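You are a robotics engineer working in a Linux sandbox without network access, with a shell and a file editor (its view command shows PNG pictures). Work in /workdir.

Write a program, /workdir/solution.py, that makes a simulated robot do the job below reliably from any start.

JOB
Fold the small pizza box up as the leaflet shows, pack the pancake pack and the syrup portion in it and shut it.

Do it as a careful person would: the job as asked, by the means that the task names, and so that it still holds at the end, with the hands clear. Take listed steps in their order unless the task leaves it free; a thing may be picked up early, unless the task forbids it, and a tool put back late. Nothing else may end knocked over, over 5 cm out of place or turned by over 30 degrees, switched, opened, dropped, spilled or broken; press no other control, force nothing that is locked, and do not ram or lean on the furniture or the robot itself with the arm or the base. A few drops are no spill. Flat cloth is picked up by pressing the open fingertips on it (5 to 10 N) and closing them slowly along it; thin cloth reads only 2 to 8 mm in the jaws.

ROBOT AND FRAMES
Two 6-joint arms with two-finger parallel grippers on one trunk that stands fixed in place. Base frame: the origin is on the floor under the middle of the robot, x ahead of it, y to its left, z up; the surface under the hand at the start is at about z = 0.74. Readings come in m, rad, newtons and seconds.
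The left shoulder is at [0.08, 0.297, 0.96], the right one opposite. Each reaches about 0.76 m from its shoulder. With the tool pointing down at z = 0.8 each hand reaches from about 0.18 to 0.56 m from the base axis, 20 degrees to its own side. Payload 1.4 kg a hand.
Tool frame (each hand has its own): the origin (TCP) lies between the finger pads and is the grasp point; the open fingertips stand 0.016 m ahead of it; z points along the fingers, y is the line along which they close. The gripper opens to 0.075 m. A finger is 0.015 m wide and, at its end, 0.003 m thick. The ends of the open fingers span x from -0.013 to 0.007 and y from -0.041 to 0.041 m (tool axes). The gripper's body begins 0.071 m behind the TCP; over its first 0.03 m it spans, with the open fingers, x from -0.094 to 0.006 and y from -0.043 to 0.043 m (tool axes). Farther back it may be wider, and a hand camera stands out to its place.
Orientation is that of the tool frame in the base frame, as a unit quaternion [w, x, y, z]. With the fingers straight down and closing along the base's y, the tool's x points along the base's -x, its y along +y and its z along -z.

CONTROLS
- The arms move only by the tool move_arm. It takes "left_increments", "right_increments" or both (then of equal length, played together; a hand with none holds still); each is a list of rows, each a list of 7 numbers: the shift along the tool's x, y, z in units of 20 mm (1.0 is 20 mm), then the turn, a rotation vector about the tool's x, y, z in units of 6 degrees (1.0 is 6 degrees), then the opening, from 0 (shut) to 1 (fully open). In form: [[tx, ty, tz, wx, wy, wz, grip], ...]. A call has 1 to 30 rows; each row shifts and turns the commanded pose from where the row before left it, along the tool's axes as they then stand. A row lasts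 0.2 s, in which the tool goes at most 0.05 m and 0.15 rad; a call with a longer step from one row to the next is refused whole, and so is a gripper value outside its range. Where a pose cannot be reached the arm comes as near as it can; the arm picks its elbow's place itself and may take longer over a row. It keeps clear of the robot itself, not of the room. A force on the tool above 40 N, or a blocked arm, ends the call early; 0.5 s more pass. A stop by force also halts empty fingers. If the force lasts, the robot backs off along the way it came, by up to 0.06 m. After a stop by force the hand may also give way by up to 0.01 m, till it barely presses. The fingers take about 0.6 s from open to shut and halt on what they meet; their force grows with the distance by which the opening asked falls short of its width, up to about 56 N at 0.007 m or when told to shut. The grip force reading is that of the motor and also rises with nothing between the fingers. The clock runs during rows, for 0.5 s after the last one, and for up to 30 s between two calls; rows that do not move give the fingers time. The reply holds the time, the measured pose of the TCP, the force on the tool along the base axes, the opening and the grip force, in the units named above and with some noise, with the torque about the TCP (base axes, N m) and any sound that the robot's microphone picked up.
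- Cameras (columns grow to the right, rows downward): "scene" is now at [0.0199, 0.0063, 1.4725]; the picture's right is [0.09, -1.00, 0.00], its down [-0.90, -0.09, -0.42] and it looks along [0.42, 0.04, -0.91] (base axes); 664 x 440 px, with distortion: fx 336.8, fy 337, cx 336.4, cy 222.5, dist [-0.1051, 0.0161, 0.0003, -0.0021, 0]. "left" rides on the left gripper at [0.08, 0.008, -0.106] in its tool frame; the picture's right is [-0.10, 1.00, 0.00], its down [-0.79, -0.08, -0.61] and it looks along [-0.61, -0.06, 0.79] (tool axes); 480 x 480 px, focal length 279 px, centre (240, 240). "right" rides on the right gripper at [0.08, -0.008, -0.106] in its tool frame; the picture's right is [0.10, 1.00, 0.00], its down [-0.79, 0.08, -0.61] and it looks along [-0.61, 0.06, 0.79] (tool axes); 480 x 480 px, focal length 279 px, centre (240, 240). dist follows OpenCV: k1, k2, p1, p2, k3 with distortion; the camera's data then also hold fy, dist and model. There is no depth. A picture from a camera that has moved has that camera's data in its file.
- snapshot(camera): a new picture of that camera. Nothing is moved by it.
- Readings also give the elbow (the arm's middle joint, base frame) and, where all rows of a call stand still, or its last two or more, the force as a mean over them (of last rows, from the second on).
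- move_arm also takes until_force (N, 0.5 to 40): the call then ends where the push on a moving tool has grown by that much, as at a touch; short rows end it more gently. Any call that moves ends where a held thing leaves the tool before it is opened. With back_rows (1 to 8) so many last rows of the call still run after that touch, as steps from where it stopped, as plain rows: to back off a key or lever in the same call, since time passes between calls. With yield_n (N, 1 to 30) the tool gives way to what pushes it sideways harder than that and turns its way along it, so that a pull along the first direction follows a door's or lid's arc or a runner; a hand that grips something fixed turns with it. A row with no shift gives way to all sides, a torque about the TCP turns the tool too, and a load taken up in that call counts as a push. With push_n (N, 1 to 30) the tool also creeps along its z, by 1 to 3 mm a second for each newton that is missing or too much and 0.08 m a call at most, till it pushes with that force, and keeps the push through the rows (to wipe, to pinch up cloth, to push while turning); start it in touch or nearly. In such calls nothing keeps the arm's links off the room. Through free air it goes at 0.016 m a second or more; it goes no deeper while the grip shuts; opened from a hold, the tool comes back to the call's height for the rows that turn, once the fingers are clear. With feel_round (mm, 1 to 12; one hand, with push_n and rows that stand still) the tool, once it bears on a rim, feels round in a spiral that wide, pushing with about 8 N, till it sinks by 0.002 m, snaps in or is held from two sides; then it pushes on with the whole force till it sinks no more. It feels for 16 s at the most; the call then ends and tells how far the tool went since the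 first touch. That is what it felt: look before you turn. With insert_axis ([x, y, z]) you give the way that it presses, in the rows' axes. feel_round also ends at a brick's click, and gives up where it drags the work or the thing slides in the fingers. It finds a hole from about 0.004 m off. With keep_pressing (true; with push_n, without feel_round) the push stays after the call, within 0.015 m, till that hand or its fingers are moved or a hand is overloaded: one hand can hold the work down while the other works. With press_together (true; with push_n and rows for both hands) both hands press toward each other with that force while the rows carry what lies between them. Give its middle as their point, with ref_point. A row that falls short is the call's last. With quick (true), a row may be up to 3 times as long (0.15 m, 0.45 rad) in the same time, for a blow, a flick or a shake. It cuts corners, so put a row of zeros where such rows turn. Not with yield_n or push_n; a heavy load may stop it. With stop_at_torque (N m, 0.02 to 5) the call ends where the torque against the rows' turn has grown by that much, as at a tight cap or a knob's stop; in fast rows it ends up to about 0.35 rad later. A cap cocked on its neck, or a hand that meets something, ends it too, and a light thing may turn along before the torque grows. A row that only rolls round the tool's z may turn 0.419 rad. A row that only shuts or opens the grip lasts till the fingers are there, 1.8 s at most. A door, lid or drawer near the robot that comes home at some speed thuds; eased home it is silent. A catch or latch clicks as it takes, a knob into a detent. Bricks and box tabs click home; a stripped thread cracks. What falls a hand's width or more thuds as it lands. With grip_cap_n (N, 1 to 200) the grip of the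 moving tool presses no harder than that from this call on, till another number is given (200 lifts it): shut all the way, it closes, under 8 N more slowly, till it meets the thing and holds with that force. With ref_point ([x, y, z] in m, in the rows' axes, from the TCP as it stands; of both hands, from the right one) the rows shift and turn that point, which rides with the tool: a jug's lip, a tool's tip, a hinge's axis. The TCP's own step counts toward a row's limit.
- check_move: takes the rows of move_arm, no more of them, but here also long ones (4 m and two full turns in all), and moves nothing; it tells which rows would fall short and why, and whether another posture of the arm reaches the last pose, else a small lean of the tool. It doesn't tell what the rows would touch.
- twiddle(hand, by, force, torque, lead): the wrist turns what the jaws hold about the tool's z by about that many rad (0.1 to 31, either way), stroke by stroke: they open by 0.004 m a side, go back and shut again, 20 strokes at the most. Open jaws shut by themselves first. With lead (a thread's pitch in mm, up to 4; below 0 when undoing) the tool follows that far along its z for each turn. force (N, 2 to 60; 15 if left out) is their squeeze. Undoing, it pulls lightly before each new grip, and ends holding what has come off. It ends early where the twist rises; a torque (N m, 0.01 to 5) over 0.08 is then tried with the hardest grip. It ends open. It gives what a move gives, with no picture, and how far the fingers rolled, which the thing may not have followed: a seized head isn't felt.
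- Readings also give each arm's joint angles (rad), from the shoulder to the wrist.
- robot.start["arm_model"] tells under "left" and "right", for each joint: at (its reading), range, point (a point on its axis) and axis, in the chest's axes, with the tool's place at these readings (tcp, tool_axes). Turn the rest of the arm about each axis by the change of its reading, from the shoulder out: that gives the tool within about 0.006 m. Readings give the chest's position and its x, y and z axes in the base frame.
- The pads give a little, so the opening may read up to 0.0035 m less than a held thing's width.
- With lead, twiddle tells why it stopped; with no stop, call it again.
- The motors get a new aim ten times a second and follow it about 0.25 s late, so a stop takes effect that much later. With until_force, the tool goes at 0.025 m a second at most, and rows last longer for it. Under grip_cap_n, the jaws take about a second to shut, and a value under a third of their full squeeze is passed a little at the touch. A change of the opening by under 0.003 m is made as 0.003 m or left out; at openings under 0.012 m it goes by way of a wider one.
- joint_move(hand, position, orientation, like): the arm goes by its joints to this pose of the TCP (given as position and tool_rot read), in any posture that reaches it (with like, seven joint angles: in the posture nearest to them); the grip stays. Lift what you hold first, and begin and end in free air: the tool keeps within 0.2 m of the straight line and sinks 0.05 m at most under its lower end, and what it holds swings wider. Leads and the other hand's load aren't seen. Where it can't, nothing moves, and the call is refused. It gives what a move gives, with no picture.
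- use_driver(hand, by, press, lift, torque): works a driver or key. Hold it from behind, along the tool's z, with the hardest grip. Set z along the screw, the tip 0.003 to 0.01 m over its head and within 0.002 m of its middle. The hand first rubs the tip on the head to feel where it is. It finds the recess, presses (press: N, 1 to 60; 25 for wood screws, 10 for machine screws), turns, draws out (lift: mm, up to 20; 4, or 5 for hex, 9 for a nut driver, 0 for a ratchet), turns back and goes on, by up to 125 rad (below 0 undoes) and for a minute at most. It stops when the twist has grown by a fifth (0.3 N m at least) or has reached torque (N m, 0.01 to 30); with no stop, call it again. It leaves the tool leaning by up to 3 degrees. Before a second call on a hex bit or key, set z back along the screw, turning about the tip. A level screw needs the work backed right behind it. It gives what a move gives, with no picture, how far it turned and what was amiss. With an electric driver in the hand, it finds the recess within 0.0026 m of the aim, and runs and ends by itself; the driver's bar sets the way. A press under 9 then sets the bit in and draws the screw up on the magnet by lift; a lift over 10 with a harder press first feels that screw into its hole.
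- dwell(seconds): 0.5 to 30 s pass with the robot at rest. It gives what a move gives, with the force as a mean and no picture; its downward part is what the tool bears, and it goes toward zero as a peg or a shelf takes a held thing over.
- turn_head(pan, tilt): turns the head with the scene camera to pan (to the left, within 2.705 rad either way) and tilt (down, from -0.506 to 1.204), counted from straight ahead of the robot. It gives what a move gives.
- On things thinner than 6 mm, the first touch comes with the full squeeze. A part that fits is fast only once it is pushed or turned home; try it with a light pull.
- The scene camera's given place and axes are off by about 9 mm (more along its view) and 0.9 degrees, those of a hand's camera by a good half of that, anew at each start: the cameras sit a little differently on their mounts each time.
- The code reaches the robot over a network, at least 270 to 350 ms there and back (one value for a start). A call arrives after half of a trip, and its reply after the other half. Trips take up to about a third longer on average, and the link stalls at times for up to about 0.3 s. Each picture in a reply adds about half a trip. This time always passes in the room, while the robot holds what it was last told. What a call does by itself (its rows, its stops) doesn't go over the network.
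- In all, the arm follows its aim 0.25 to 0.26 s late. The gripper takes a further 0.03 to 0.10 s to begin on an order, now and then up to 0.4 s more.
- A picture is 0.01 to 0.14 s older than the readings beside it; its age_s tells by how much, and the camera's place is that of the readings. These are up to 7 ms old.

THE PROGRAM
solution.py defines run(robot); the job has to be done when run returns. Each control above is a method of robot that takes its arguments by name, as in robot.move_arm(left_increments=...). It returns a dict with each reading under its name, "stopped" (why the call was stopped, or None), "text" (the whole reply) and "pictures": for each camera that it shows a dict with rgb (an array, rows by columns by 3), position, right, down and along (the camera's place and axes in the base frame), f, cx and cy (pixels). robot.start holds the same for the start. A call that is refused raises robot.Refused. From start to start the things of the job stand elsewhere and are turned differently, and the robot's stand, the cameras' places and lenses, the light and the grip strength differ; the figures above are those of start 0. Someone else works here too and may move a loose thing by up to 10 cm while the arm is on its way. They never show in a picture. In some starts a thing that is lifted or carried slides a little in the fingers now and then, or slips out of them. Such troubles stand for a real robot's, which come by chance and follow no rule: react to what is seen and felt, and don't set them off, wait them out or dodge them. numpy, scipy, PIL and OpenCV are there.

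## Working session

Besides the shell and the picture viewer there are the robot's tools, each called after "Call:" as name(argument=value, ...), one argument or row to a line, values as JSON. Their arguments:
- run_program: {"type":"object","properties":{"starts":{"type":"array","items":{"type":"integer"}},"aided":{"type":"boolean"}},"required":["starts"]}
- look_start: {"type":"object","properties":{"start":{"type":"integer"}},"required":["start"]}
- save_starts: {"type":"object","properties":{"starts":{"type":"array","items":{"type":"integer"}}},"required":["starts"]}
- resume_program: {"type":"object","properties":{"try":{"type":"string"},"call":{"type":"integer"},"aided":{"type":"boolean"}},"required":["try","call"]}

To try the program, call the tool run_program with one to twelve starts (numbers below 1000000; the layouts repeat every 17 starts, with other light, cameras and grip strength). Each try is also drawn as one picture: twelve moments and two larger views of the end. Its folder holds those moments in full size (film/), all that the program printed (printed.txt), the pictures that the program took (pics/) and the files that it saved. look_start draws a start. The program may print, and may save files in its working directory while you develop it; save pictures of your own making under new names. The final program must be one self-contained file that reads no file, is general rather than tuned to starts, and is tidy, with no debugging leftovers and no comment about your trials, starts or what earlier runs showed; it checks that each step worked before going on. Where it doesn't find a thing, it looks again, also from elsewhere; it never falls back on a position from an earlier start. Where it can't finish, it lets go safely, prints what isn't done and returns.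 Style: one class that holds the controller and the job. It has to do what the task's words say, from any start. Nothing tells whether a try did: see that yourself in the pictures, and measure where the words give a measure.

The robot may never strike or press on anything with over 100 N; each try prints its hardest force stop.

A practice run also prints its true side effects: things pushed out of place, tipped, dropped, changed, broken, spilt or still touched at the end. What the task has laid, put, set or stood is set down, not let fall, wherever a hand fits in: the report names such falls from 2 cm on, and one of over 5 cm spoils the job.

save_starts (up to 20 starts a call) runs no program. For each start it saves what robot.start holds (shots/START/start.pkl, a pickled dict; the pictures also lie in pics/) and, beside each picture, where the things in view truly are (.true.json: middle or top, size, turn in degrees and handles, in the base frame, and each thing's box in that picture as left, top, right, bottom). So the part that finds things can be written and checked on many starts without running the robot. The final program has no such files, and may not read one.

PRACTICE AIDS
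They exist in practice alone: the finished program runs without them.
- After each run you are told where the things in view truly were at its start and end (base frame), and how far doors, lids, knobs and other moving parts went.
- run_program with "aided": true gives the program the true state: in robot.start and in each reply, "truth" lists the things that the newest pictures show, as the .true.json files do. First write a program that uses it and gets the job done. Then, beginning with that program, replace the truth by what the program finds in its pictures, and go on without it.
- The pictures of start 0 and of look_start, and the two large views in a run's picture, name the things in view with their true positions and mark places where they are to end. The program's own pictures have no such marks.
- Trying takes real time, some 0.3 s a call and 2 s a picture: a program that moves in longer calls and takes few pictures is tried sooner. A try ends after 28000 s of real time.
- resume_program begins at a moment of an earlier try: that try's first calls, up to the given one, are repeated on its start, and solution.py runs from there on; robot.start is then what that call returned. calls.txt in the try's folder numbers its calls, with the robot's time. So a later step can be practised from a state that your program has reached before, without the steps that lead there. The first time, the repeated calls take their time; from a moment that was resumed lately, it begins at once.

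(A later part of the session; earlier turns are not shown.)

```bash
cd /workdir; cat d2/d_ctl.py d2/f_plan.py
```

```text
class PizzaBoxJob:
    def __init__(self, robot):
        self.robot, self.reply = robot, robot.start
        self.flaws = dict(USUAL_FLAWS)
        self.skew = {name: np.zeros(6) for name in ("scene", *HANDS)}  # true less given pose of each camera
        self.front, self.back = HANDS  # the hands at the front wall's end and at the lid's
        self.leaflet = self.edge = None
        self.calibrated = False
        self.clicks, self.share, self.locked, self.inset = 0, 1, False, INSET
        self.worked = set()  # the creases that have been bent
        self.wanted = None  # the thing that is being fetched
        self.tray = None  # the waypoint at which the front hand holds the front wall, while it does
        self.box, self.angle = ROOM, dict.fromkeys(CREASES, 0.0)
        self.things, self.packed = {}, {}  # the poses of those on the table, and of those in the box in its frame
        self.command, self.aim, self.mount, self.unsure = {}, {}, {}, set()
        for hand in HANDS:
            self.adopt(hand)
            (p, R), (c, C) = self.read(hand), given_pose(robot.start["pictures"][hand])
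            self.mount[hand] = (c - p) @ R, R.T @ C
        self.unsure.clear()

    # ---- Moving the arms

    def read(self, hand):
        w, *xyz = self.reply[hand + "_tool_rot"]
        R = Rotation.from_quat([*xyz, w]).as_matrix()
        return 1000 * vec(*self.reply[hand + "_position"]) + R @ TIP, R

    def width(self, hand):
        return 1000 * self.reply[hand + "_grip_width"]

    def laden(self, hand):
        return bool(self.wanted) and abs(self.width(hand) - SIZES[self.wanted][1]) < 12

    def pose(self, hand):
        return true_pose(hand, self.flaws[hand], *self.read(hand))

    def tip(self, hand):
        """Where a hand's fingertips are in the box's frame."""
        return (self.pose(hand)[0] - self.box[0]) @ self.box[1]

    def adopt(self, hand):
        """Takes the readings for the command, which is roughly right after a stop."""
        width = self.aim[hand][3] if hand in self.aim else min(OPEN, self.width(hand))
        self.command[hand] = self.read(hand)
        self.aim[hand] = (*self.pose(hand), np.zeros(6), width)
        self.unsure.add(hand)

    def room(self, poses):
        """How many mm the arms keep from their limits, each other and what stands around, along the poses' last axis."""
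        room, balls, n = {}, [], len(HULL)
        off_plate = lambda b: (np.hypot(np.maximum(b[..., 0] - 170, 0), np.maximum(b[..., 2] - 866, 0)) - RADII)[..., GUARDED].min(-1)
        for hand, (p, R, wrench, width) in poses.items():
            q, spare = motor_angles(hand, self.flaws[hand], p, R)
            b = hull(hand, p, R, width)
            balls.append(b[..., GUARDED, :])
            room[hand, "reach"] = 3 * spare
            room[hand, "joints"] = 150 * np.minimum(q - LIMITS[0], LIMITS[1] - q).min(-1)
            room[hand, "table"] = (b[..., 2] - TABLE - RADII)[..., 7:n - 1].min(-1)
            room[hand, "plate"] = off_plate(b)
            if np.abs(wrench[..., :3]).max() > 5:
                q = wound_up(hand, q, wrench)
                beyond = forward(hand, q)[0][3]
                room[hand, "force"] = np.minimum(off_plate(hull(hand, *beyond, width)), 8 + 150 * np.minimum(q - LIMITS[0], LIMITS[1] - q).min(-1))
                room[hand, "strain"] = 125 - np.linalg.norm(beyond[0] - p, axis=-1)
            if self.leaflet:
                room[hand, "leaflet"] = (self.off_leaflet(b) - RADII)[..., SOLID].min(-1)
                room[hand, "edge"] = np.where(p[..., 2] < TABLE + 8, ((b[..., n::len(FINGERS), :] - self.edge[0]) @ self.edge[1]).min(-1), 99)
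            for name in self.things.keys() - {self.wanted}:
                room[hand, name] = (self.off_thing(name, b) - RADII)[..., SOLID].min(-1)
        if len(balls) > 1:
            gaps = np.linalg.norm(balls[0][..., None, :] - balls[1][..., None, :, :], axis=-1)
            room["arms"] = (gaps - RADII[GUARDED] - RADII[GUARDED, None]).min((-1, -2))
        return {key: value.min(-1) for key, value in room.items()}

    def goods(self):
        """The poses in the room of the things to pack, wherever they are."""
        return self.things | {name: (self.box[0] + self.box[1] @ p, self.box[1] @ R) for name, (p, R) in self.packed.items()}

    def off_leaflet(self, points):
        origin, axes, size = self.leaflet
        return np.linalg.norm(np.maximum(np.abs((points - origin) @ axes) - size, 0), axis=-1)

    def off_thing(self, name, points):
        (origin, axes), half = self.goods()[name], SIZES[name] / 2
        return np.linalg.norm(np.maximum(np.abs((points - origin) @ axes - half * Z) - half, 0), axis=-1)

    def margins(self, rows):
        """The room along rows for one or both hands, the other hand staying where it is."""
        n = max(map(len, rows.values()))
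        room = self.room({hand: columns(rows.get(hand, [self.aim[hand]]), n) for hand in HANDS})
        return {key: value for key, value in room.items() if key == "arms" or key[0] in rows}

    def margin(self, rows):
        return min(self.margins(rows).values())

    def rows(self, hand, path, frame=None):
        """The rows of a path from its own first waypoint on."""
        return sample(self.aim[hand], [dict(path[0], rows=1)] + path[1:], frame or self.box)

    def move(self, hand, path, cap=200, tag="", **other):
        """Follows waypoints in the box's frame, the other hand keeping step with its own."""
        if not self.play({h: sample(self.aim[h], mine, self.box) for h, mine in {hand: path, **other}.items()}, cap, tag):
            raise Mishap("a hand was stopped")

    def play(self, rows, cap=200, tag=""):
        """The soft joints are wound up beyond each pose by as much as gives the forces asked for."""
        self.audit(rows)
        n, goals = max(map(len, rows.values())), {}
        for hand, mine in rows.items():
            p, R, wrench, width = columns(mine, n)
            q = wound_up(hand, motor_angles(hand, self.flaws[hand], p, R)[0], wrench)
            goals[hand] = list(zip(*forward(hand, np.clip(q, *LIMITS))[0][3], np.minimum(width, OPEN)))
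            self.aim[hand] = mine[-1]
        table, source = {hand: [] for hand in rows}, []
        for i in range(n):
            legs = {}
            for hand in rows:
                (p0, R0), (p1, R1, _) = self.command[hand], goals[hand][i]
                legs[hand] = p1 - R1 @ TIP - p0 + R0 @ TIP, logm(R0.T @ R1)
            k = 1 + int(max(max(np.linalg.norm(d) / 48, np.linalg.norm(w) / 0.145) for d, w in legs.values()))
            source += [i] * k
            for hand, (d, w) in legs.items():
                for j in range(k):
                    shift = (self.command[hand][1] @ expm(w * j / k)).T @ d / k
                    table[hand].append([*map(float, np.r_[shift / 20, np.degrees(w) / k / 6, goals[hand][i][2] / OPEN])])
                self.command[hand] = goals[hand][i][:2]
        for i in range(0, len(source), 30):
            self.reply = self.robot.move_arm(grip_cap_n=cap, **{hand + "_increments": part[i:i + 30] for hand, part in table.items()})
            self.clicks += "click" in self.reply.get("heard", "")
            if self.reply["stopped"] or any("out of reach" in key for key in self.reply):
                self.show(rows, tag, True)
                return self.carry_on(rows, source[i:], cap)
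        self.show(rows, tag, False)
        return True

    def carry_on(self, rows, source, cap):
        """After a stop. Plays the rest of the rows if all that happened is that open jaws lost touch with the card."""
        aims, loss = dict(self.aim), re.search(r"row (\d+) \((\w+) hand\): the held thing left", self.reply["stopped"] or "")
        for hand in HANDS:
            self.adopt(hand)
        if not loss:
            return False
        rest = {hand: rows.get(hand, [])[source[int(loss[1]) - 1]:] or [aims[hand]] for hand in HANDS}
        return rest[loss[2]][0][3] > 0 and self.play(rest, cap)

    def reseat(self, hand):
        """After a stop the command's whereabouts are lost; a move by the joints in free air sets it anew."""
        p, R = self.read(hand)
        *xyz, w = Rotation.from_matrix(R).as_quat()
        for shift in (10 * Z, 15 * X, 15 * np.sign(FOOT[hand][1]) * Y):
            try:
                self.reply = self.robot.joint_move(hand=hand, position=((p + shift - R @ TIP) / 1000).tolist(), orientation=[w, *xyz],
                                                   like=self.reply[hand + "_joint angles"])
            except self.robot.Refused:
                continue
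            self.adopt(hand)
            self.command[hand] = p + shift, R
            self.unsure.discard(hand)
            return

    def clearance(self, hand, rows):
        """For each row, how far the hand and the forearm stay from the card and the table."""
        card = np.concatenate([t + CARD[name] @ Q.T for name, (t, Q) in placements(self.angle, self.box).items()])
        p, R, width = columns(rows, len(rows), (0, 1, 3))
        balls, radii = hull(hand, p, R, width)[:, SOLID], RADII[SOLID]
        if self.laden(hand):
            ends = vec(-1, 1)[:, None] * (SIZES[self.wanted][0] / 2 - 20) * R[:, None, :, 0]
            balls, radii = np.concatenate([balls, p[:, None] + ends], 1), np.r_[radii, 25, 25]
        return (np.minimum(cKDTree(card).query(balls)[0], balls[..., 2] - TABLE) - radii).min(1)

    def route(self, hand, start, end):
        """Rows through free air: away from the start, across by the joints, and in to the end."""
        rest = (*forward(hand, np.radians([0, 10, -10, 65, 0, 0]))[0][3], np.zeros(6), end[3])

        def across(a, b):
            q0, q1 = inverse(hand, *a[:2])[0], inverse(hand, *b[:2])[0]
            n = 2 + int(max(np.abs(q1 - q0).max() / 0.11, np.linalg.norm(b[0] - a[0]) / 38))
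            return [(p, R, np.zeros(6), end[3]) for p, R in zip(*forward(hand, np.linspace(q0, q1, n)[1:])[0][3])]

        def exits(row):
            ways = [[step(by=up * Z - back * row[1][:, 2], speed=25)]
                    for up, back in ((0, 0), (30, 0), (0, 40), (70, 0), (40, 50), (120, 0), (0, 100), (80, 80), (180, 0))]
            ways += [[step(by=-back * row[1][:, 2], speed=25), step(by=up * Z, speed=25)] for up, back in ((90, 70), (130, 110))]
            ways = [sample(row, way, ROOM) for way in ways]
            floor, room = min(self.clearance(hand, [row])[0], 25) - 6, min(self.margin({hand: [row]}), 10) - 6
            return [way for way in ways if self.clearance(hand, way).min() >= floor and self.margin({hand: way}) >= room] or ways[:1]

        options = [(leave, via, enter) for leave in exits(start) for enter in exits(end) for via in ([], [rest])]
        best = None
        for leave, via, enter in sorted(options, key=lambda o: len(o[0]) + 14 * len(o[1]) + len(o[2])):
            stops = [leave[-1], *via, enter[-1]]
            middle = sum((across(a, b) for a, b in zip(stops, stops[1:])), [])
            room = min(self.clearance(hand, middle).min() - 15, self.margin({hand: middle}))
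            if best is None or room > best[0]:
                best = room, leave + middle + enter[-2::-1] + [end]
            if room >= 12:
                break
        self.note("route", round(best[0]), len(best[1])) if best[0] < 8 else 0
        return best[1]

    def travel(self, hand, goal, frame=None, cap=200):
        for _ in range(2):
            if hand in self.unsure:
                if self.aim[hand][0][2] < TABLE + 75:
                    self.play({hand: sample(self.aim[hand], [step(by=Z * (TABLE + 80 - self.aim[hand][0][2]))], ROOM)}, cap)
                self.reseat(hand)
            if not self.play({hand: self.route(hand, self.aim[hand], self.rows(hand, [goal], frame)[0])}, cap, "travel"):
                raise Mishap("the way is blocked")
            if np.linalg.norm(self.read(hand)[0] - self.command[hand][0]) < 14:
                return
            self.note("astray", I(self.read(hand)[0] - self.command[hand][0]))
            self.adopt(hand)

    def park(self, *hands):
        for hand in hands:
            side = np.sign(FOOT[hand][1])
            goal = step(vec(270, 420 * side, 960), down(30 * side, 5), width=OPEN)
            if np.linalg.norm(self.aim[hand][0] - goal["p"]) > 25:
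                self.travel(hand, goal, ROOM)

    # ---- Choosing how to do a thing, and where on the table

    def choose(self, way, busy=None, enough=20):
        """The room, the option and the rows of the first option with enough room, else of the one with most.

        `busy` holds the rows that the other hand goes through meanwhile; the hand itself then counts as at its path's end.
        """
        best = -np.inf, None, None
        for option in way.options:
            rows = self.rows(way.hand, sum(way.make(*option), []))
            room = min(self.room({way.hand: columns(rows, 0)}).values())
            if busy and room > best[0]:
                mine = rows[-1:] if len(busy) > 1 else rows
                room = min(room, self.room({way.hand: columns(mine, 0), self.other(way.hand): columns(busy, 0)})["arms"] + 8)
            if room > best[0]:
                best = room, option, rows
            if room >= enough:
                break
        return best

    def other(self, hand):
        return self.front if hand == self.back else self.back

    def room_for(self, work, hold=None):
        """The room for some manoeuvres of one hand and for the other hand's hold, and the rows of the former."""
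        rooms, options, _ = zip(*map(self.choose, work))
        rows = sum((self.rows(way.hand, sum(way.make(*option)[:way.held], [])) for way, option in zip(work, options) if way.held != 0), [])
        return min(*rooms, self.choose(hold, rows)[0] if hold else 99), rows

    def approach(self, way, busy=None, cap=200):
        """Brings the hand to the start of a manoeuvre and gives its parts, made from a fresh look at things."""
        for _ in range(4):
            room, option, rows = self.choose(way, busy or [self.aim[self.other(way.hand)]])
            self.note("choose", round(room)) if room < 8 else 0
            if room < -12:
                raise Mishap("there is no room")
            far = np.linalg.norm(rows[0][0] - self.aim[way.hand][0]) > 30
            self.travel(way.hand, way.make(*option)[0][0], cap=cap)
            if far:
                self.see()
            parts = way.make(*option)
            rows = self.rows(way.hand, sum(parts, []))
            if np.linalg.norm(rows[0][0] - self.aim[way.hand][0]) < 12 and self.margin({way.hand: rows}) > -20:
                return parts
        raise Mishap("things keep moving")

    def room_at(self, way, origins, axes, enough=30):
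        """Roughly, the room for a manoeuvre with the box at each of many places."""
        best, mirror = np.full(len(origins), -99.0), mirroring(self.box[1])
        for option in way.options:
            left = best < enough
            if left.any():
                p, R, wrench, width = columns(extremes(self.rows(way.hand, sum(way.make(*option), []), ROOM)), 0)
                turned = lambda v: v @ axes[left].swapaxes(1, 2)
                p, wrench = origins[left, None] + turned(p), np.concatenate([turned(wrench[:, :3]), mirror[1] * turned(wrench[:, 3:])], -1)
                room = self.room({way.hand: (p, axes[left, None] @ R * mirror, wrench, np.broadcast_to(width, p.shape[:-1]))})
                best[left] = np.maximum(best[left], np.min(list(room.values()), 0))
        return best

    def card_room(self, origins, axes):
        """How far the card keeps from the leaflet, the things and the robot, and its floor from the table's edge."""
        card = np.concatenate([t + CARD[name] @ Q.T for name, (t, Q) in placements(self.angle, ROOM).items()])
        card = origins[:, None] + card @ axes.swapaxes(1, 2)
        room = [self.off_leaflet(card), card[..., 0] - np.where(card[..., 2] > 830, 180, 105), (card[:, :len(CARD["floor"])] - self.edge[0]) @ self.edge[1] + 10]
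        return np.min([part.min(1) for part in room + [self.off_thing(name, card) for name in self.things]], 0)

    def drags(self):
        """The holds with which the box can be slid: on the tray's front, on a raised side, or else on the flat card."""
        if self.tray:
            return [self.tray_hold()]
        names = [name for name in ("RS", "LS") if self.angle[name] > 55] or [name for name in ("RS", "LS") if self.angle[name] > 15]
        drags = [Way(hand, lambda name, *how: side_grip(name, self.angle[name], *how), [(name, y * end, lean * end)])
                 for name in names for hand, end in ((self.back, 1), (self.front, -1)) for y, lean in ((10, 15), (40, 28))]
        pins = [Way(hand, lambda *how: [pin(*how, 6, 60), UNPIN], [(vec(x, 30 * end, 3), down(-90 * end + swing, 15))])
                for hand, end in ((self.back, 1), (self.front, -1)) for x in (0, -45) for swing in (-40 * end, 0)]
        return [drag for drag in drags if self.choose(drag)[0] > 0] or [drag for drag in pins if self.choose(drag)[0] > 0]

    def better_place(self, jobs, enough):
        """A drag, and the places and turns through which it takes the box to more room; None if there is none.

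        Each job is some work and a hold, and room for any one of them will do.
        """
        (origin, axes), here = self.box, max(self.room_for(*job)[0] for job in jobs)
        drags = here < enough and self.drags()
        if not drags:
            return None
        turns = 0 if isinstance(drags[0].options[0][0], np.ndarray) else 10
        grid = np.array(product(range(-13, 14), range(-12, 13), range(-turns, turns + 1)))
        origins, frames = origin + grid * (20, 25, 0), turn(Z, 8 * grid[:, 2]) @ axes
        near = (np.abs(origins * mirroring(axes) - (410, 70, TABLE)) < (135, 160, 1)).all(1) & (frames[:, 0, 0] < -0.68) | (np.abs(grid) < 2).all(1)
        grid, origins, frames = grid[near], origins[near], frames[near]
        card, start = self.card_room(origins, frames), np.abs(grid).sum(1).argmin()
        a, b = cKDTree(grid).query_pairs(1.8, output_type="ndarray").T
        costs, before = [], []
        for drag in drags:
            p, R, wrench, width = self.rows(drag.hand, drag.make(*drag.options[0])[0], ROOM)[-1]
            reach = self.room_at(Way(drag.hand, lambda: [[step(p, R, width=width)]], [()]), origins, frames)
            toll = 0.45 + np.maximum(12 - card, 0) / 3 + np.maximum(12 - reach, 0) / 3
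            graph = coo_matrix((np.linalg.norm(grid[a] - grid[b], axis=1) * (toll[a] + toll[b]) / 2, (a, b)), (len(grid),) * 2)
            for found, part in zip((costs, before), dijkstra(graph, False, start, True)):
                found.append(part)
        cost, best = np.min(costs, 0), (here + 2, None)
        for work, hold in jobs:
            room = np.minimum(card + 5, 30)
            for way in work + [hold] * bool(hold):
                left = room - cost > max(best[0], -40)
                room[~left] = -np.inf
                room[left] = np.minimum(room[left], self.room_at(way, origins[left], frames[left]))
            for _ in range(24):
                i = (room - cost).argmax()
                if min(room[i], 20) - cost[i] > best[0]:
                    self.box = origins[i], frames[i]
                    best = max(best, (min(room[i], self.room_for(work, hold)[0], 20) - cost[i], i), key=lambda pair: pair[0])
                    room[np.abs(grid - grid[i]).max(1) < 2] = -np.inf
        self.box, route = (origin, axes), [best[1]]
        if best[1] is None:
            return None
        self.note("place", round(here), "->", round(best[0] + cost[best[1]]), "cost", round(cost[best[1]]), grid[best[1]])
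        which = np.argmin(costs, 0)[best[1]]
        while route[-1] != start:
            route.append(before[which][route[-1]])
        return drags[which], origins[route[::-1]], 8 * grid[route[::-1], 2]

    def place(self, *jobs):
        """Slides the box over the table till there is room for one of these jobs."""
        for enough in (12, 4, 0, -5):
            found = self.better_place(jobs, enough)
            if not found:
                return
            drag, origins, spins = found
            hand, release = drag.hand, []
            self.park(self.other(hand))
            if not self.tray:
                grip, release = self.approach(drag)
                self.move(hand, grip, tag="drag")
            (origin, axes), (p, R, wrench, width) = self.box, self.aim[hand]
            if np.linalg.norm(origin - origins[0]) < 15 and self.width(hand) > 0.8:
                stops = np.c_[origins, spins]
                stops = np.concatenate([np.linspace(a, b, 4)[1:] for a, b in zip(stops, stops[1:])] + [stops[-1:]] * 2)
                force = min(-3, wrench[2]) * (Z - 0.45 * unit(origins[-1] - origins[-2]))
                rows = [(goal + Q @ (p - origin), Q @ R, np.r_[force, 0 * Z], width) for goal, Q in zip(stops[:, :3], turn(Z, stops[:, 3]))]
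                self.box = origins[-1], turn(Z, spins[-1]) @ axes
                if not self.play({hand: rows}, TRAY_GRIP if self.tray else 200, "slide"):
                    raise Mishap("the box is stuck")
            if release:
                self.move(hand, release)
            name = drag.options[0][0]
            self.see(**{name: max(35, self.angle[name])} if isinstance(name, str) else {})
```

```bash
cd /workdir; sed -n 1,250p d2/g_job.py
```

```text
    # ---- The steps of the leaflet

    def holding(self, hand, y, press, away=15):
        """A hold on the card's middle line, the hand leaning toward its own end of the box."""
        lean, headings = (away, (160, 190, 130)) if hand == self.front else (-away, (215, 190, 240))
        return Way(hand, lambda *R: [pin(vec(0, y, 3), turn(X, lean) @ down(*R), press)], [(h, p) for p in (18, 8, 26) for h in headings])

    def ready(self, work, hold=None):
        """Makes room for some work, and sets the other hand's hold or parks that hand."""
        self.place((work, hold))
        self.park(work[0].hand if hold else self.other(work[0].hand))
        if hold:
            self.move(hold.hand, self.approach(hold, self.room_for(work)[1])[0], tag="hold")

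    def take(self, hand, path, cap=200):
        """Ends a path with card between the jaws."""
        self.move(hand, path, cap, "take")
        self.check_grip(hand)

    def check_grip(self, hand):
        if self.width(hand) < 0.8:
            raise Mishap("the card is not in the jaws")

    def slope(self, names):
        return max(0, sum(self.angle[name] for name in names))

    def prising(self, hand, names, out, length, spots):
        return Way(hand, lambda crease, R0: prise(crease, out, length, R0, min(20, self.slope(names)), self.inset), spots)

    def prise_up(self, way, names, enough):
        """Bends a panel that lies flat till it stays high enough for a finger to get under its edge."""
        for k in range(5):
            plant, roll, leave = self.approach(way._replace(options=way.options[2 * k:] + way.options[:2 * k]))
            self.move(way.hand, plant, 16, "plant")
            caught = self.width(way.hand) > 35
            self.move(way.hand, roll + leave if caught else leave[2:], 16, "roll")
            self.see(**{names[0]: self.angle[names[0]] + 12 * caught})
            self.inset = INSET if caught else max(13, self.inset - 3)
            if self.slope(names) > enough:
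                return
        raise Mishap("an edge won't rise")

    def either(self, job):
        """Makes ready for a job of one manoeuvre with whichever hand has more room for it, and gives that manoeuvre."""
        jobs = [job(hand) for hand in (self.back, self.front)]
        self.place(*jobs)
        work, _ = max(jobs, key=lambda job: min(20, self.room_for(*job)[0]))
        self.park(self.other(work[0].hand))
        return work[0]

    def side_job(self, name, hand, stage):
        out = X if name == "RS" else -X

        def fold(crease, R0):
            take, radius = clamp(crease, out, 51, R0, np.clip(self.angle[name], 16, 66), 20)
            return take, swing(crease, out, radius, R0, 70, 138, 80), [step(width=36, rows=3), step(by=60 * Z)]

        end = 1 if hand == self.back else -1
        spots = [(81.5 * out + y * end * Y, down(-90 * end, lean)) for y in (0, 35, -35, 62, -62) for lean in (20, 28, 12)]
        return [self.prising(hand, [name], out, 51, spots) if stage == "lift" else Way(hand, fold, spots)], None

    def fold_side(self):
        room = lambda name: max(self.room_for(*self.side_job(name, hand, "fold"))[0] for hand in HANDS)
        name = max((name for name in ("RS", "LS") if self.angle[name] < 60), key=lambda name: (self.angle[name] > 15, min(12, room(name))))
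        if self.angle[name] < 16:
            self.prise_up(self.either(lambda hand: self.side_job(name, hand, "lift")), [name], 16)
        way = self.either(lambda hand: self.side_job(name, hand, "fold"))
        take, fold, leave = self.approach(way)
        self.take(way.hand, take)
        self.move(way.hand, fold[:len(fold) // 2 + 2], tag="fold")
        self.move(way.hand, fold[len(fold) // 2 + 2:] + leave)
        self.see(**{name: 76})

    def ear(self, name, tops=(135, 125, 105, 85), start=None):
        side, end = 1 if name[0] == "R" else -1, 1 if name[1] == "B" else -1

        def make(top, lean, flip):
            up, inward = hinge(side * X, min(84, self.angle[name[0] + "S"] + 3))
            foot = vec(81.5 * side, 83.2 * end, 1.5) + 24 * up
            return twist(foot, up, end * Y, inward, 38, 25, flip, lean, self.angle[name] if start is None else start, top, 60)

        return Way(self.back if end > 0 else self.front, make, product(tops, (0, 15, -15), (1, -1)))

    def ear_job(self, names):
        hold = self.holding(self.front, -170, 12) if names[0][1] == "B" else self.holding(self.back, 170, 12)
        return [self.ear(name, *more) for name in names for more in (([85], 0), ([130], 42))], hold

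    def fold_ears(self, names):
        work, hold = self.ear_job(names)
        if self.locked:
            self.grip_tray(work)
        else:
            self.ready(work, hold)
        for name in names + names:
            if self.angle[name] < 64:
                way = self.ear(name) if self.angle[name] < 30 else self.ear(name, (135, 125))
                take, fold, leave = self.approach(way)
                self.take(way.hand, take)
                self.move(way.hand, fold, tag="twist")
                self.move(way.hand, leave)
                self.see(**{name: 60})
        if self.locked:
            self.free_tray()
        else:
            self.move(hold.hand, UNPIN)

    def front_ways(self):
        def make(crease, R0):
            take, reach = clamp(crease, -Y, 52, R0, np.clip(self.slope(("IW", "WT")), 17, 55), 30)
            rise = [step(on_front(wall, bend, reach - 3.4), turn(-X, wall + bend - 90) @ R0, M=-100 * X, F=hinge(-Y, wall)[1], rows=1)
                    for wall, bend in between((0, 60), (92, 25))] + [step(M=-100 * X, F=2 * Y, rows=3)]
            return take, rise, [step(on_front(60, 30, reach - 3.4), R0, rows=6), step(width=50, rows=3), step(by=45 * Z)]

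        spots = [(vec(0, -141, 0), down(180, pitch)) for pitch in (15, 22, 8)]
        return Way(self.front, make, spots), self.prising(self.front, ("IW", "WT"), -Y, 52, spots), self.holding(self.back, 72, 18, 25)

    def raise_front(self):
        way, lift, hold = self.front_ways()
        if self.slope(("IW", "WT")) < 16:
            self.ready([lift, way])
            self.prise_up(lift, ("IW", "WT"), 16)
        self.ready([way], hold)
        take, rise, leave = self.approach(way)
        self.take(way.hand, take)
        self.move(way.hand, rise, tag="rise")
        self.move(way.hand, leave)
        self.move(hold.hand, UNPIN)
        self.see(FW=44, IW=20)

    def rolling(self):
        def steady(lean):
            return [side_grip("LS", self.angle["LS"], 50, lean)[0] + [on_side("LS", 90, 50, lean, F=-3 * Z, rows=3), step(F=-9 * Z, rows=2)]]

        def make(lean):
            bend = self.slope(("IW", "WT"))
            return roll_over(self.angle["FW"], bend, self.angle["RS"]) if bend < 65 else roll_again(self.angle["FW"], lean)

        return [Way(self.front, make, product((5, 15)))], Way(self.back, steady, product((25, 18, 32)))

    def seating(self, y=-83):
        return Way(self.back, lambda heading, x: [pin(vec(x, y, 55), down(heading, 8, 27), 8), [step(F=-22 * Z)]], product((245, 232, 220), (-55, -40)))

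    def seat_tabs(self):
        """The back hand presses on the pinched wall's top while the jaws drag the tabs over their slots, and ease to let them sink."""
        clicks, y = self.clicks, -83
        for _ in range(4):
            touch, press = self.approach(self.seating(y))
            self.move(self.back, touch, tag="seat")
            if self.tip(self.back)[2] > 45:
                self.move(self.back, press + [step(F=-26 * Z)], tag="seat")
                for cap in (14, 25, 40):
                    if self.clicks == clicks:
                        self.move(self.front, [step(width=15, rows=3), step(width=0, rows=6)], cap, tag="nip")
                    if self.clicks == clicks:
                        self.move(self.front, [step(width=15, rows=4)], cap, tag="ease")
                y += 3
            else:
                y -= 4
            self.move(self.back, UNPIN)
            if self.clicks > clicks:
                return True
            self.move(self.front, [step(width=0, rows=5)], TRAY_GRIP)
        return False

    def lock_front(self):
        if self.angle["FW"] < 32:
            self.raise_front()
        if self.angle["FW"] < 32:
            raise Mishap("the front wall stays down")
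        (way,), hold = job = self.rolling()
        self.ready(*job)
        self.check_grip(hold.hand)
        self.angle.update(LS=90, LF=85)
        push, over, pinch = self.approach(way)
        self.move(way.hand, push, tag="push")
        self.move(way.hand, over[:-2], tag="over")
        self.move(way.hand, over[-2:], tag="over")
        self.take(way.hand, pinch)
        self.move(hold.hand, [step(rows=2), step(width=30, rows=3), step(by=60 * Z)])
        self.tray = pinch[0]
        self.angle.update(LOCKED, WT=68, IW=112)
        self.see()
        self.place(([self.seating()], self.tray_hold()))
        clicked = self.seat_tabs()
        self.free_tray()
        self.angle.update(LOCKED if clicked else FRONT_SHAPES[2])
        self.see(**{name: self.angle[name] for name in ("FW", "RB", "LB")})
        self.locked = self.angle["FW"] > 80
        if self.locked:
            self.angle.update(LOCKED)

    def tray_hold(self):
        """The front hand's grip on the front wall: the one that it has, else a new one."""
        if self.tray:
            return Way(self.front, lambda _: [[self.tray], []], [(None,)])
        return Way(self.front, lambda pitch: [tray_grip(pitch)], product((15, 25, 5)))

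    def grip_tray(self, work):
        """The front hand holds the tray from now on, where there is room for the other hand's work."""
        if not self.tray:
            path, = self.approach(self.tray_hold())
            self.take(self.front, path, TRAY_GRIP)
            self.tray = dict(path[0], **path[1], width=0)
        self.place((work, self.tray_hold()))

    def free_tray(self):
        if self.tray:
            self.tray = None
            self.move(self.front, [step(width=40, rows=3), step(by=(66 - self.tip(self.front)[2]) * Z), step(by=vec(0, -25, 25))])

    def back_ways(self):
        def make(crease, R0):
            take, reach = clamp(crease, Y, 42.3, R0, np.clip(self.angle["FL"], 19, 55), 32)
            return take, *lift_lid(R0, reach + 8)

        spots = [(vec(0, 300.7, 0), down(180, pitch)) for pitch in (20, 28, 12)]
        return Way(self.back, make, spots), self.prising(self.back, ["FL"], Y, 42.3, spots), Way(self.front, tuck, product((32, 26, 38)))

    def lift_back(self):
        """One hand lifts the lid by its flap while the other keeps the back ears in and the tray down."""
        way, lift, ears = self.back_ways()
        if self.angle["FL"] < 18:
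            self.ready([lift, way])
            self.prise_up(lift, ["FL"], 18)
        self.place(([way], ears))
        self.park(self.front)
        take, rise, _ = self.approach(way)
        self.take(way.hand, take)
        self.angle.update(FL=54)
        self.move(ears.hand, self.approach(ears, self.rows(way.hand, rise))[0], tag="tuck")
        reach = np.linalg.norm((self.tip(way.hand) - vec(0, 300.7, 1.5))[1:])
        rise, leave = lift_lid(turn(X, 32) @ take[0]["R"], np.clip(reach, 15, 40))
        self.move(way.hand, rise[:len(rise) * 2 // 3], tag="first")
        self.move(way.hand, rise[len(rise) * 2 // 3:], tag="first")
        self.move(way.hand, leave)
        self.move(ears.hand, UNTUCK)
        self.angle.update(RB=82, LB=82)
        self.see(BW=26, LID=5, FL=10)

    def shoving(self):
        return Way(self.back, lambda pitch: shove(pitch, self.angle["BW"], self.angle["LID"]), product((20, 28, 12)))

    def raise_back(self):
        """Pushes the back wall upright, so that the lid stays well off the table."""
        if self.slope(("BW", "LID")) < 16 and self.angle["RW"] < 30:
            self.lift_back()
        if self.angle["BW"] < 8 or self.slope(("BW", "LID")) < 12:
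            raise Mishap("the back wall stays down")
        way = self.shoving()
```

```bash
cd /workdir; sed -n 251,490p d2/g_job.py
```

```text
        self.grip_tray([way])
        push, ease = self.approach(way)
        self.move(self.front, [step(F=-6 * Z)])
        self.move(self.back, push, tag="shove")
        self.move(self.back, ease)
        self.see(BW=40, LID=self.angle["LID"])

    def wing(self, name):
        def make(end, lean, flip):
            out, (p, up, inward) = X if name == "RW" else -X, on_lid(self.angle["BW"], self.angle["LID"], 118)
            return twist(p + 77.2 * out, up, out, inward, 26, 30, flip, lean, self.angle[name], end, 130)

        return Way(self.back, make, product((138, 128), (30, 22) if name == "RW" else (20, 10, 30, 0), (1, -1)))

    def flap(self):
        return Way(self.back, lambda end, pitch: bend_flap(self.angle["BW"], self.angle["LID"], self.angle["FL"], pitch, end), product((125, 115, 105), (35, 45, 25)))

    def fold_flap(self, name, way, rest):
        self.grip_tray([way])
        take, fold, leave = self.approach(way)
        self.take(way.hand, take)
        self.move(way.hand, fold, tag="fold")
        self.move(way.hand, leave)
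        self.see(**{name: rest})

    def berth(self, name):
        """A place in the box for a thing, clear of what is in there already."""
        room = lambda p: min([32] + [self.off_thing(other, self.box[0] + self.box[1] @ p) for other in self.packed])
        return max([BERTHS[name][0]] + [vec(x, y, 0) for x in (40, -40) for y in (-32, 42)], key=room)

    def fetching(self, name, hand):
        size, goal = SIZES[name], self.berth(name)

        def make(pitch, swing, facing):
            origin, axes = self.things[name]
            along = axes[:, 0] @ self.box[1]
            return fetch((origin - self.box[0]) @ self.box[1] + 6 * Z, np.degrees(np.arctan2(along[1], along[0])) + swing, goal + 9 * Z, facing, pitch, size[1])

        return Way(hand, make, product((0, 10, -10, 20, -20), range(0, 360, 180 if size[0] > size[1] else 45), BERTHS[name][1]))

    def putting(self, name):
        way = self.fetching(name, "left" if self.things[name][0][1] > 0 else "right")
        return Way(way.hand, lambda *option: way.make(*option)[2:], [option for option in way.options if option[1] == 0], 0)

    def pack(self, name):
        self.find(name, self.see())
        if name in self.packed:
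            return
        self.place(([self.putting(other) for other in self.things] + list(self.closing_ways()), None))
        self.free_tray()
        self.wanted = name
        way = max((self.fetching(name, hand) for hand in HANDS), key=lambda way: self.choose(way)[0] + 5 * (way.hand == self.putting(name).hand))
        hand, cramped = way.hand, lambda option: -min(12, self.clearance(hand, self.rows(hand, way.make(*option)[0][:2])).min())
        self.park(self.other(hand))
        take, lift, put, leave = self.approach(way._replace(options=sorted(way.options, key=cramped)))
        back = self.rows(hand, [dict(take[0], width=0)] + take[1:3])
        self.move(hand, take, SOFT_GRIP, "take")
        try:
            self.carry(hand, lift)
            self.travel(hand, put[0], cap=SOFT_GRIP)
            self.see()
            self.carry(hand, put)
        except Mishap:
            if self.laden(hand):
                self.play({hand: self.route(hand, self.aim[hand], back[0]) + back}, SOFT_GRIP)
            raise
        self.move(hand, leave, SOFT_GRIP, "leave")
        self.wanted = None
        del self.things[name]
        self.find(name, self.see())

    def carry(self, hand, path):
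        if not self.laden(hand):
            raise Mishap(f"the {self.wanted} is not in the jaws")
        self.move(hand, path, SOFT_GRIP, "carry")

    def closing_ways(self):
        return (Way(self.back, lambda lean: far_cradle(self.angle["BW"], self.angle["LID"], lean), product((15, 25, 5)), 1),
                Way(self.front, near_cradle, product((50, 60, 40)), 0),
                Way(self.front, lambda pitch: shut(np.clip(self.slope(("BW", "LID")) - 90, 45, 72), pitch), product((15, 25, 5)), 0),
                Way(self.back, backstop, product((36, 30)), 0))

    def together(self, back, front, tag):
        self.move(self.back, back, tag=tag, **{self.front: front})
        if any((np.abs(self.pose(hand)[0] - self.aim[hand][0]) > (18, 18, 12)).any() for hand in HANDS):
            raise Mishap("the lid has caught")

    def lower_lid(self):
        if self.slope(("BW", "LID")) < 24 or self.angle["BW"] < self.angle["LID"] - 12:
            self.raise_back()
        far, near, *_ = work = self.closing_ways()
        self.grip_tray(list(work))
        rise, *mine = self.approach(far)
        self.move(self.front, [step(F=-6 * Z)])
        self.move(self.back, rise, tag="rise")
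        self.free_tray()
        self.angle.update(RB=88, LB=88)
        self.see(BW=85, LID=AJAR + 5)
        reach, *others = self.approach(near)
        if self.angle["BW"] < 65:
            raise Mishap("the back wall won't stand")
        self.move(self.front, reach, tag="near")
        for back, front in zip(mine, others):
            self.together(back, front, "wings")
        self.see(BW=87, LID=60, RW=86, LW=86)

    def check_wings(self):
        if not self.wings_in():
            raise Mishap("a wing is outside")

    def wings_in(self):
        return self.angle["BW"] > 76 and self.angle["LID"] > 44 and min(self.angle["RW"], self.angle["LW"]) > 77

    def shut_lid(self):
        *_, way, stop = self.closing_ways()
        reach, *mine = self.approach(stop)
        self.check_wings()
        self.move(self.back, reach, tag="stop")
        reach, *others = self.approach(way)
        self.check_wings()
        self.move(self.front, reach, tag="lip")
        for back, front in zip(mine, others):
            self.together(back, front, "shut")
        self.see(LID=85, FL=90)

    def flap_in(self):
        return self.angle["LID"] > 79 and self.angle["FL"] > 66

    def lift_again(self, end):
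        """Opens a lid that has stuck with a wing or the flap outside."""
        way = Way(self.front, lambda pitch: reopen(self.angle["BW"], self.angle["LID"], self.angle["FL"], end, pitch), product((15, 30, 0)))
        self.ready([way])
        self.move(self.front, self.approach(way)[0], tag="reopen")
        self.see(LID=end, **{name: self.angle[name] for name in ["BW", "FL"] + ["RW", "LW"] * (end < 50)})

    def close(self):
        """Steers the wings and the flap in, and presses on the lid's edge till the fingertips meet the front wall beside it."""
        if not self.wings_in():
            if self.angle["BW"] > 70 and self.angle["LID"] > 42:
                self.lift_again(20)
            self.lower_lid()
        elif not self.flap_in() and self.slope(("BW", "LID")) > 160:
            self.lift_again(60)
        self.check_wings()
        if not self.flap_in():
            self.shut_lid()
        if not self.flap_in():
            raise Mishap("the flap is outside")
        self.park(self.back)
        way = Way(self.front, lambda pitch: [pin(vec(0, -78, 56), down(-90, pitch), 22)], product((0, -8, 8)))
        self.move(self.front, self.approach(way)[0], tag="press")
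        self.move(self.front, UNPIN)
        self.park(self.front)
        self.see(LID=89)

    # ---- The whole job

    def let_go(self):
        """Opens the jaws and takes the hands away. One of them may have to wait for the other."""
        self.tray = self.wanted = None
        for hand in HANDS:
            if self.clearance(hand, [self.aim[hand]])[0] < 40:
                self.play({hand: sample(self.aim[hand], [step(rows=2), step(width=max(40, self.width(hand) + 8), rows=3), step(by=50 * Z, speed=15)], ROOM)})
        for hand in HANDS * 3:
            with contextlib.suppress(Mishap):
                self.park(hand)

    def take_stock(self):
        """Looks at all that may have moved, from more sides while the picture isn't clear."""
        for hand, way in [(None, None), *product(HANDS, VIEWPOINTS[:2])]:
            with contextlib.suppress(Mishap):
                if not hand or self.visit(hand, [self.box[0] + self.box[1] @ vec(0, y, 40) for y in (30, -40, 100)], way):
                    self.see(0.62 if hand else 0.75, **{name: self.angle[name] for name in self.bent()})
                    return
        raise Unfinished("the box is not to be seen")

    def attempt(self, what, done, act, *arguments):
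        """Does a step till it is seen to be done."""
        self.note("==", what, self.ncall)
        for _ in range(5):
            if done():
                return
            try:
                act(*arguments)
            except Mishap as mishap:
                print(f"{what}: {mishap}")
                self.note("MISHAP", mishap)
                self.let_go()
                if self.calibrated:
                    self.take_stock()
        if not done():
            raise Unfinished(what + " failed again and again")

    def prepare(self):
        """Finds all things, and calibrates the arms on the blank, provided that it has lain still meanwhile."""
        views = [self.survey()]
        origin = self.box[0]
        for name in SIZES:
            self.find(name, views)
        views += self.tour("left") + self.tour("right")
        self.survey()
        if np.linalg.norm(self.box[0] - origin) < 5:
            self.calibrate(views)
            self.calibrated = True
            self.see()

    def steps(self):
        past = lambda limit, *names: lambda: min(self.angle[name] for name in names) > limit
        return [("finding the things", lambda: self.calibrated, self.prepare),
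                ("folding the first side up", lambda: past(60, "RS")() or past(60, "LS")(), self.fold_side),
                ("folding the second side up", past(60, "RS", "LS"), self.fold_side),
                ("folding the front ears in", past(62, "RF", "LF"), self.fold_ears, ["RF", "LF"]),
                ("folding the back ears in", past(62, "RB", "LB"), self.fold_ears, ["RB", "LB"]),
                ("locking the front wall", lambda: self.locked, self.lock_front),
                ("keeping the back ears in", past(50, "RB", "LB"), self.fold_ears, ["RB", "LB"]),
                ("raising the back wall", lambda: self.slope(("BW", "LID")) > 32 and self.angle["BW"] > 28, self.raise_back),
                ("folding the first wing", past(55, "RW"), lambda: self.fold_flap("RW", self.wing("RW"), 72)),
                ("folding the second wing", past(55, "LW"), lambda: self.fold_flap("LW", self.wing("LW"), 72)),
                ("folding the flap", past(45, "FL"), lambda: self.fold_flap("FL", self.flap(), 60)),
                *[("packing the " + name, lambda name=name: name in self.packed, self.pack, name) for name in SIZES],
                ("shutting the lid", lambda: self.wings_in() and self.flap_in() and self.angle["LID"] > 86, self.close)]

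    def run(self):
        steps = self.steps()
        try:
            self.let_go()
            while steps:
                self.attempt(*steps[0])
                del steps[0]
            print("The box is folded, packed and shut.")
        except (Unfinished, self.robot.Refused) as trouble:
            print(f"Stopped: {trouble}. Not done: {', '.join(what for what, *_ in steps)}.")
        finally:
            self.let_go()
```

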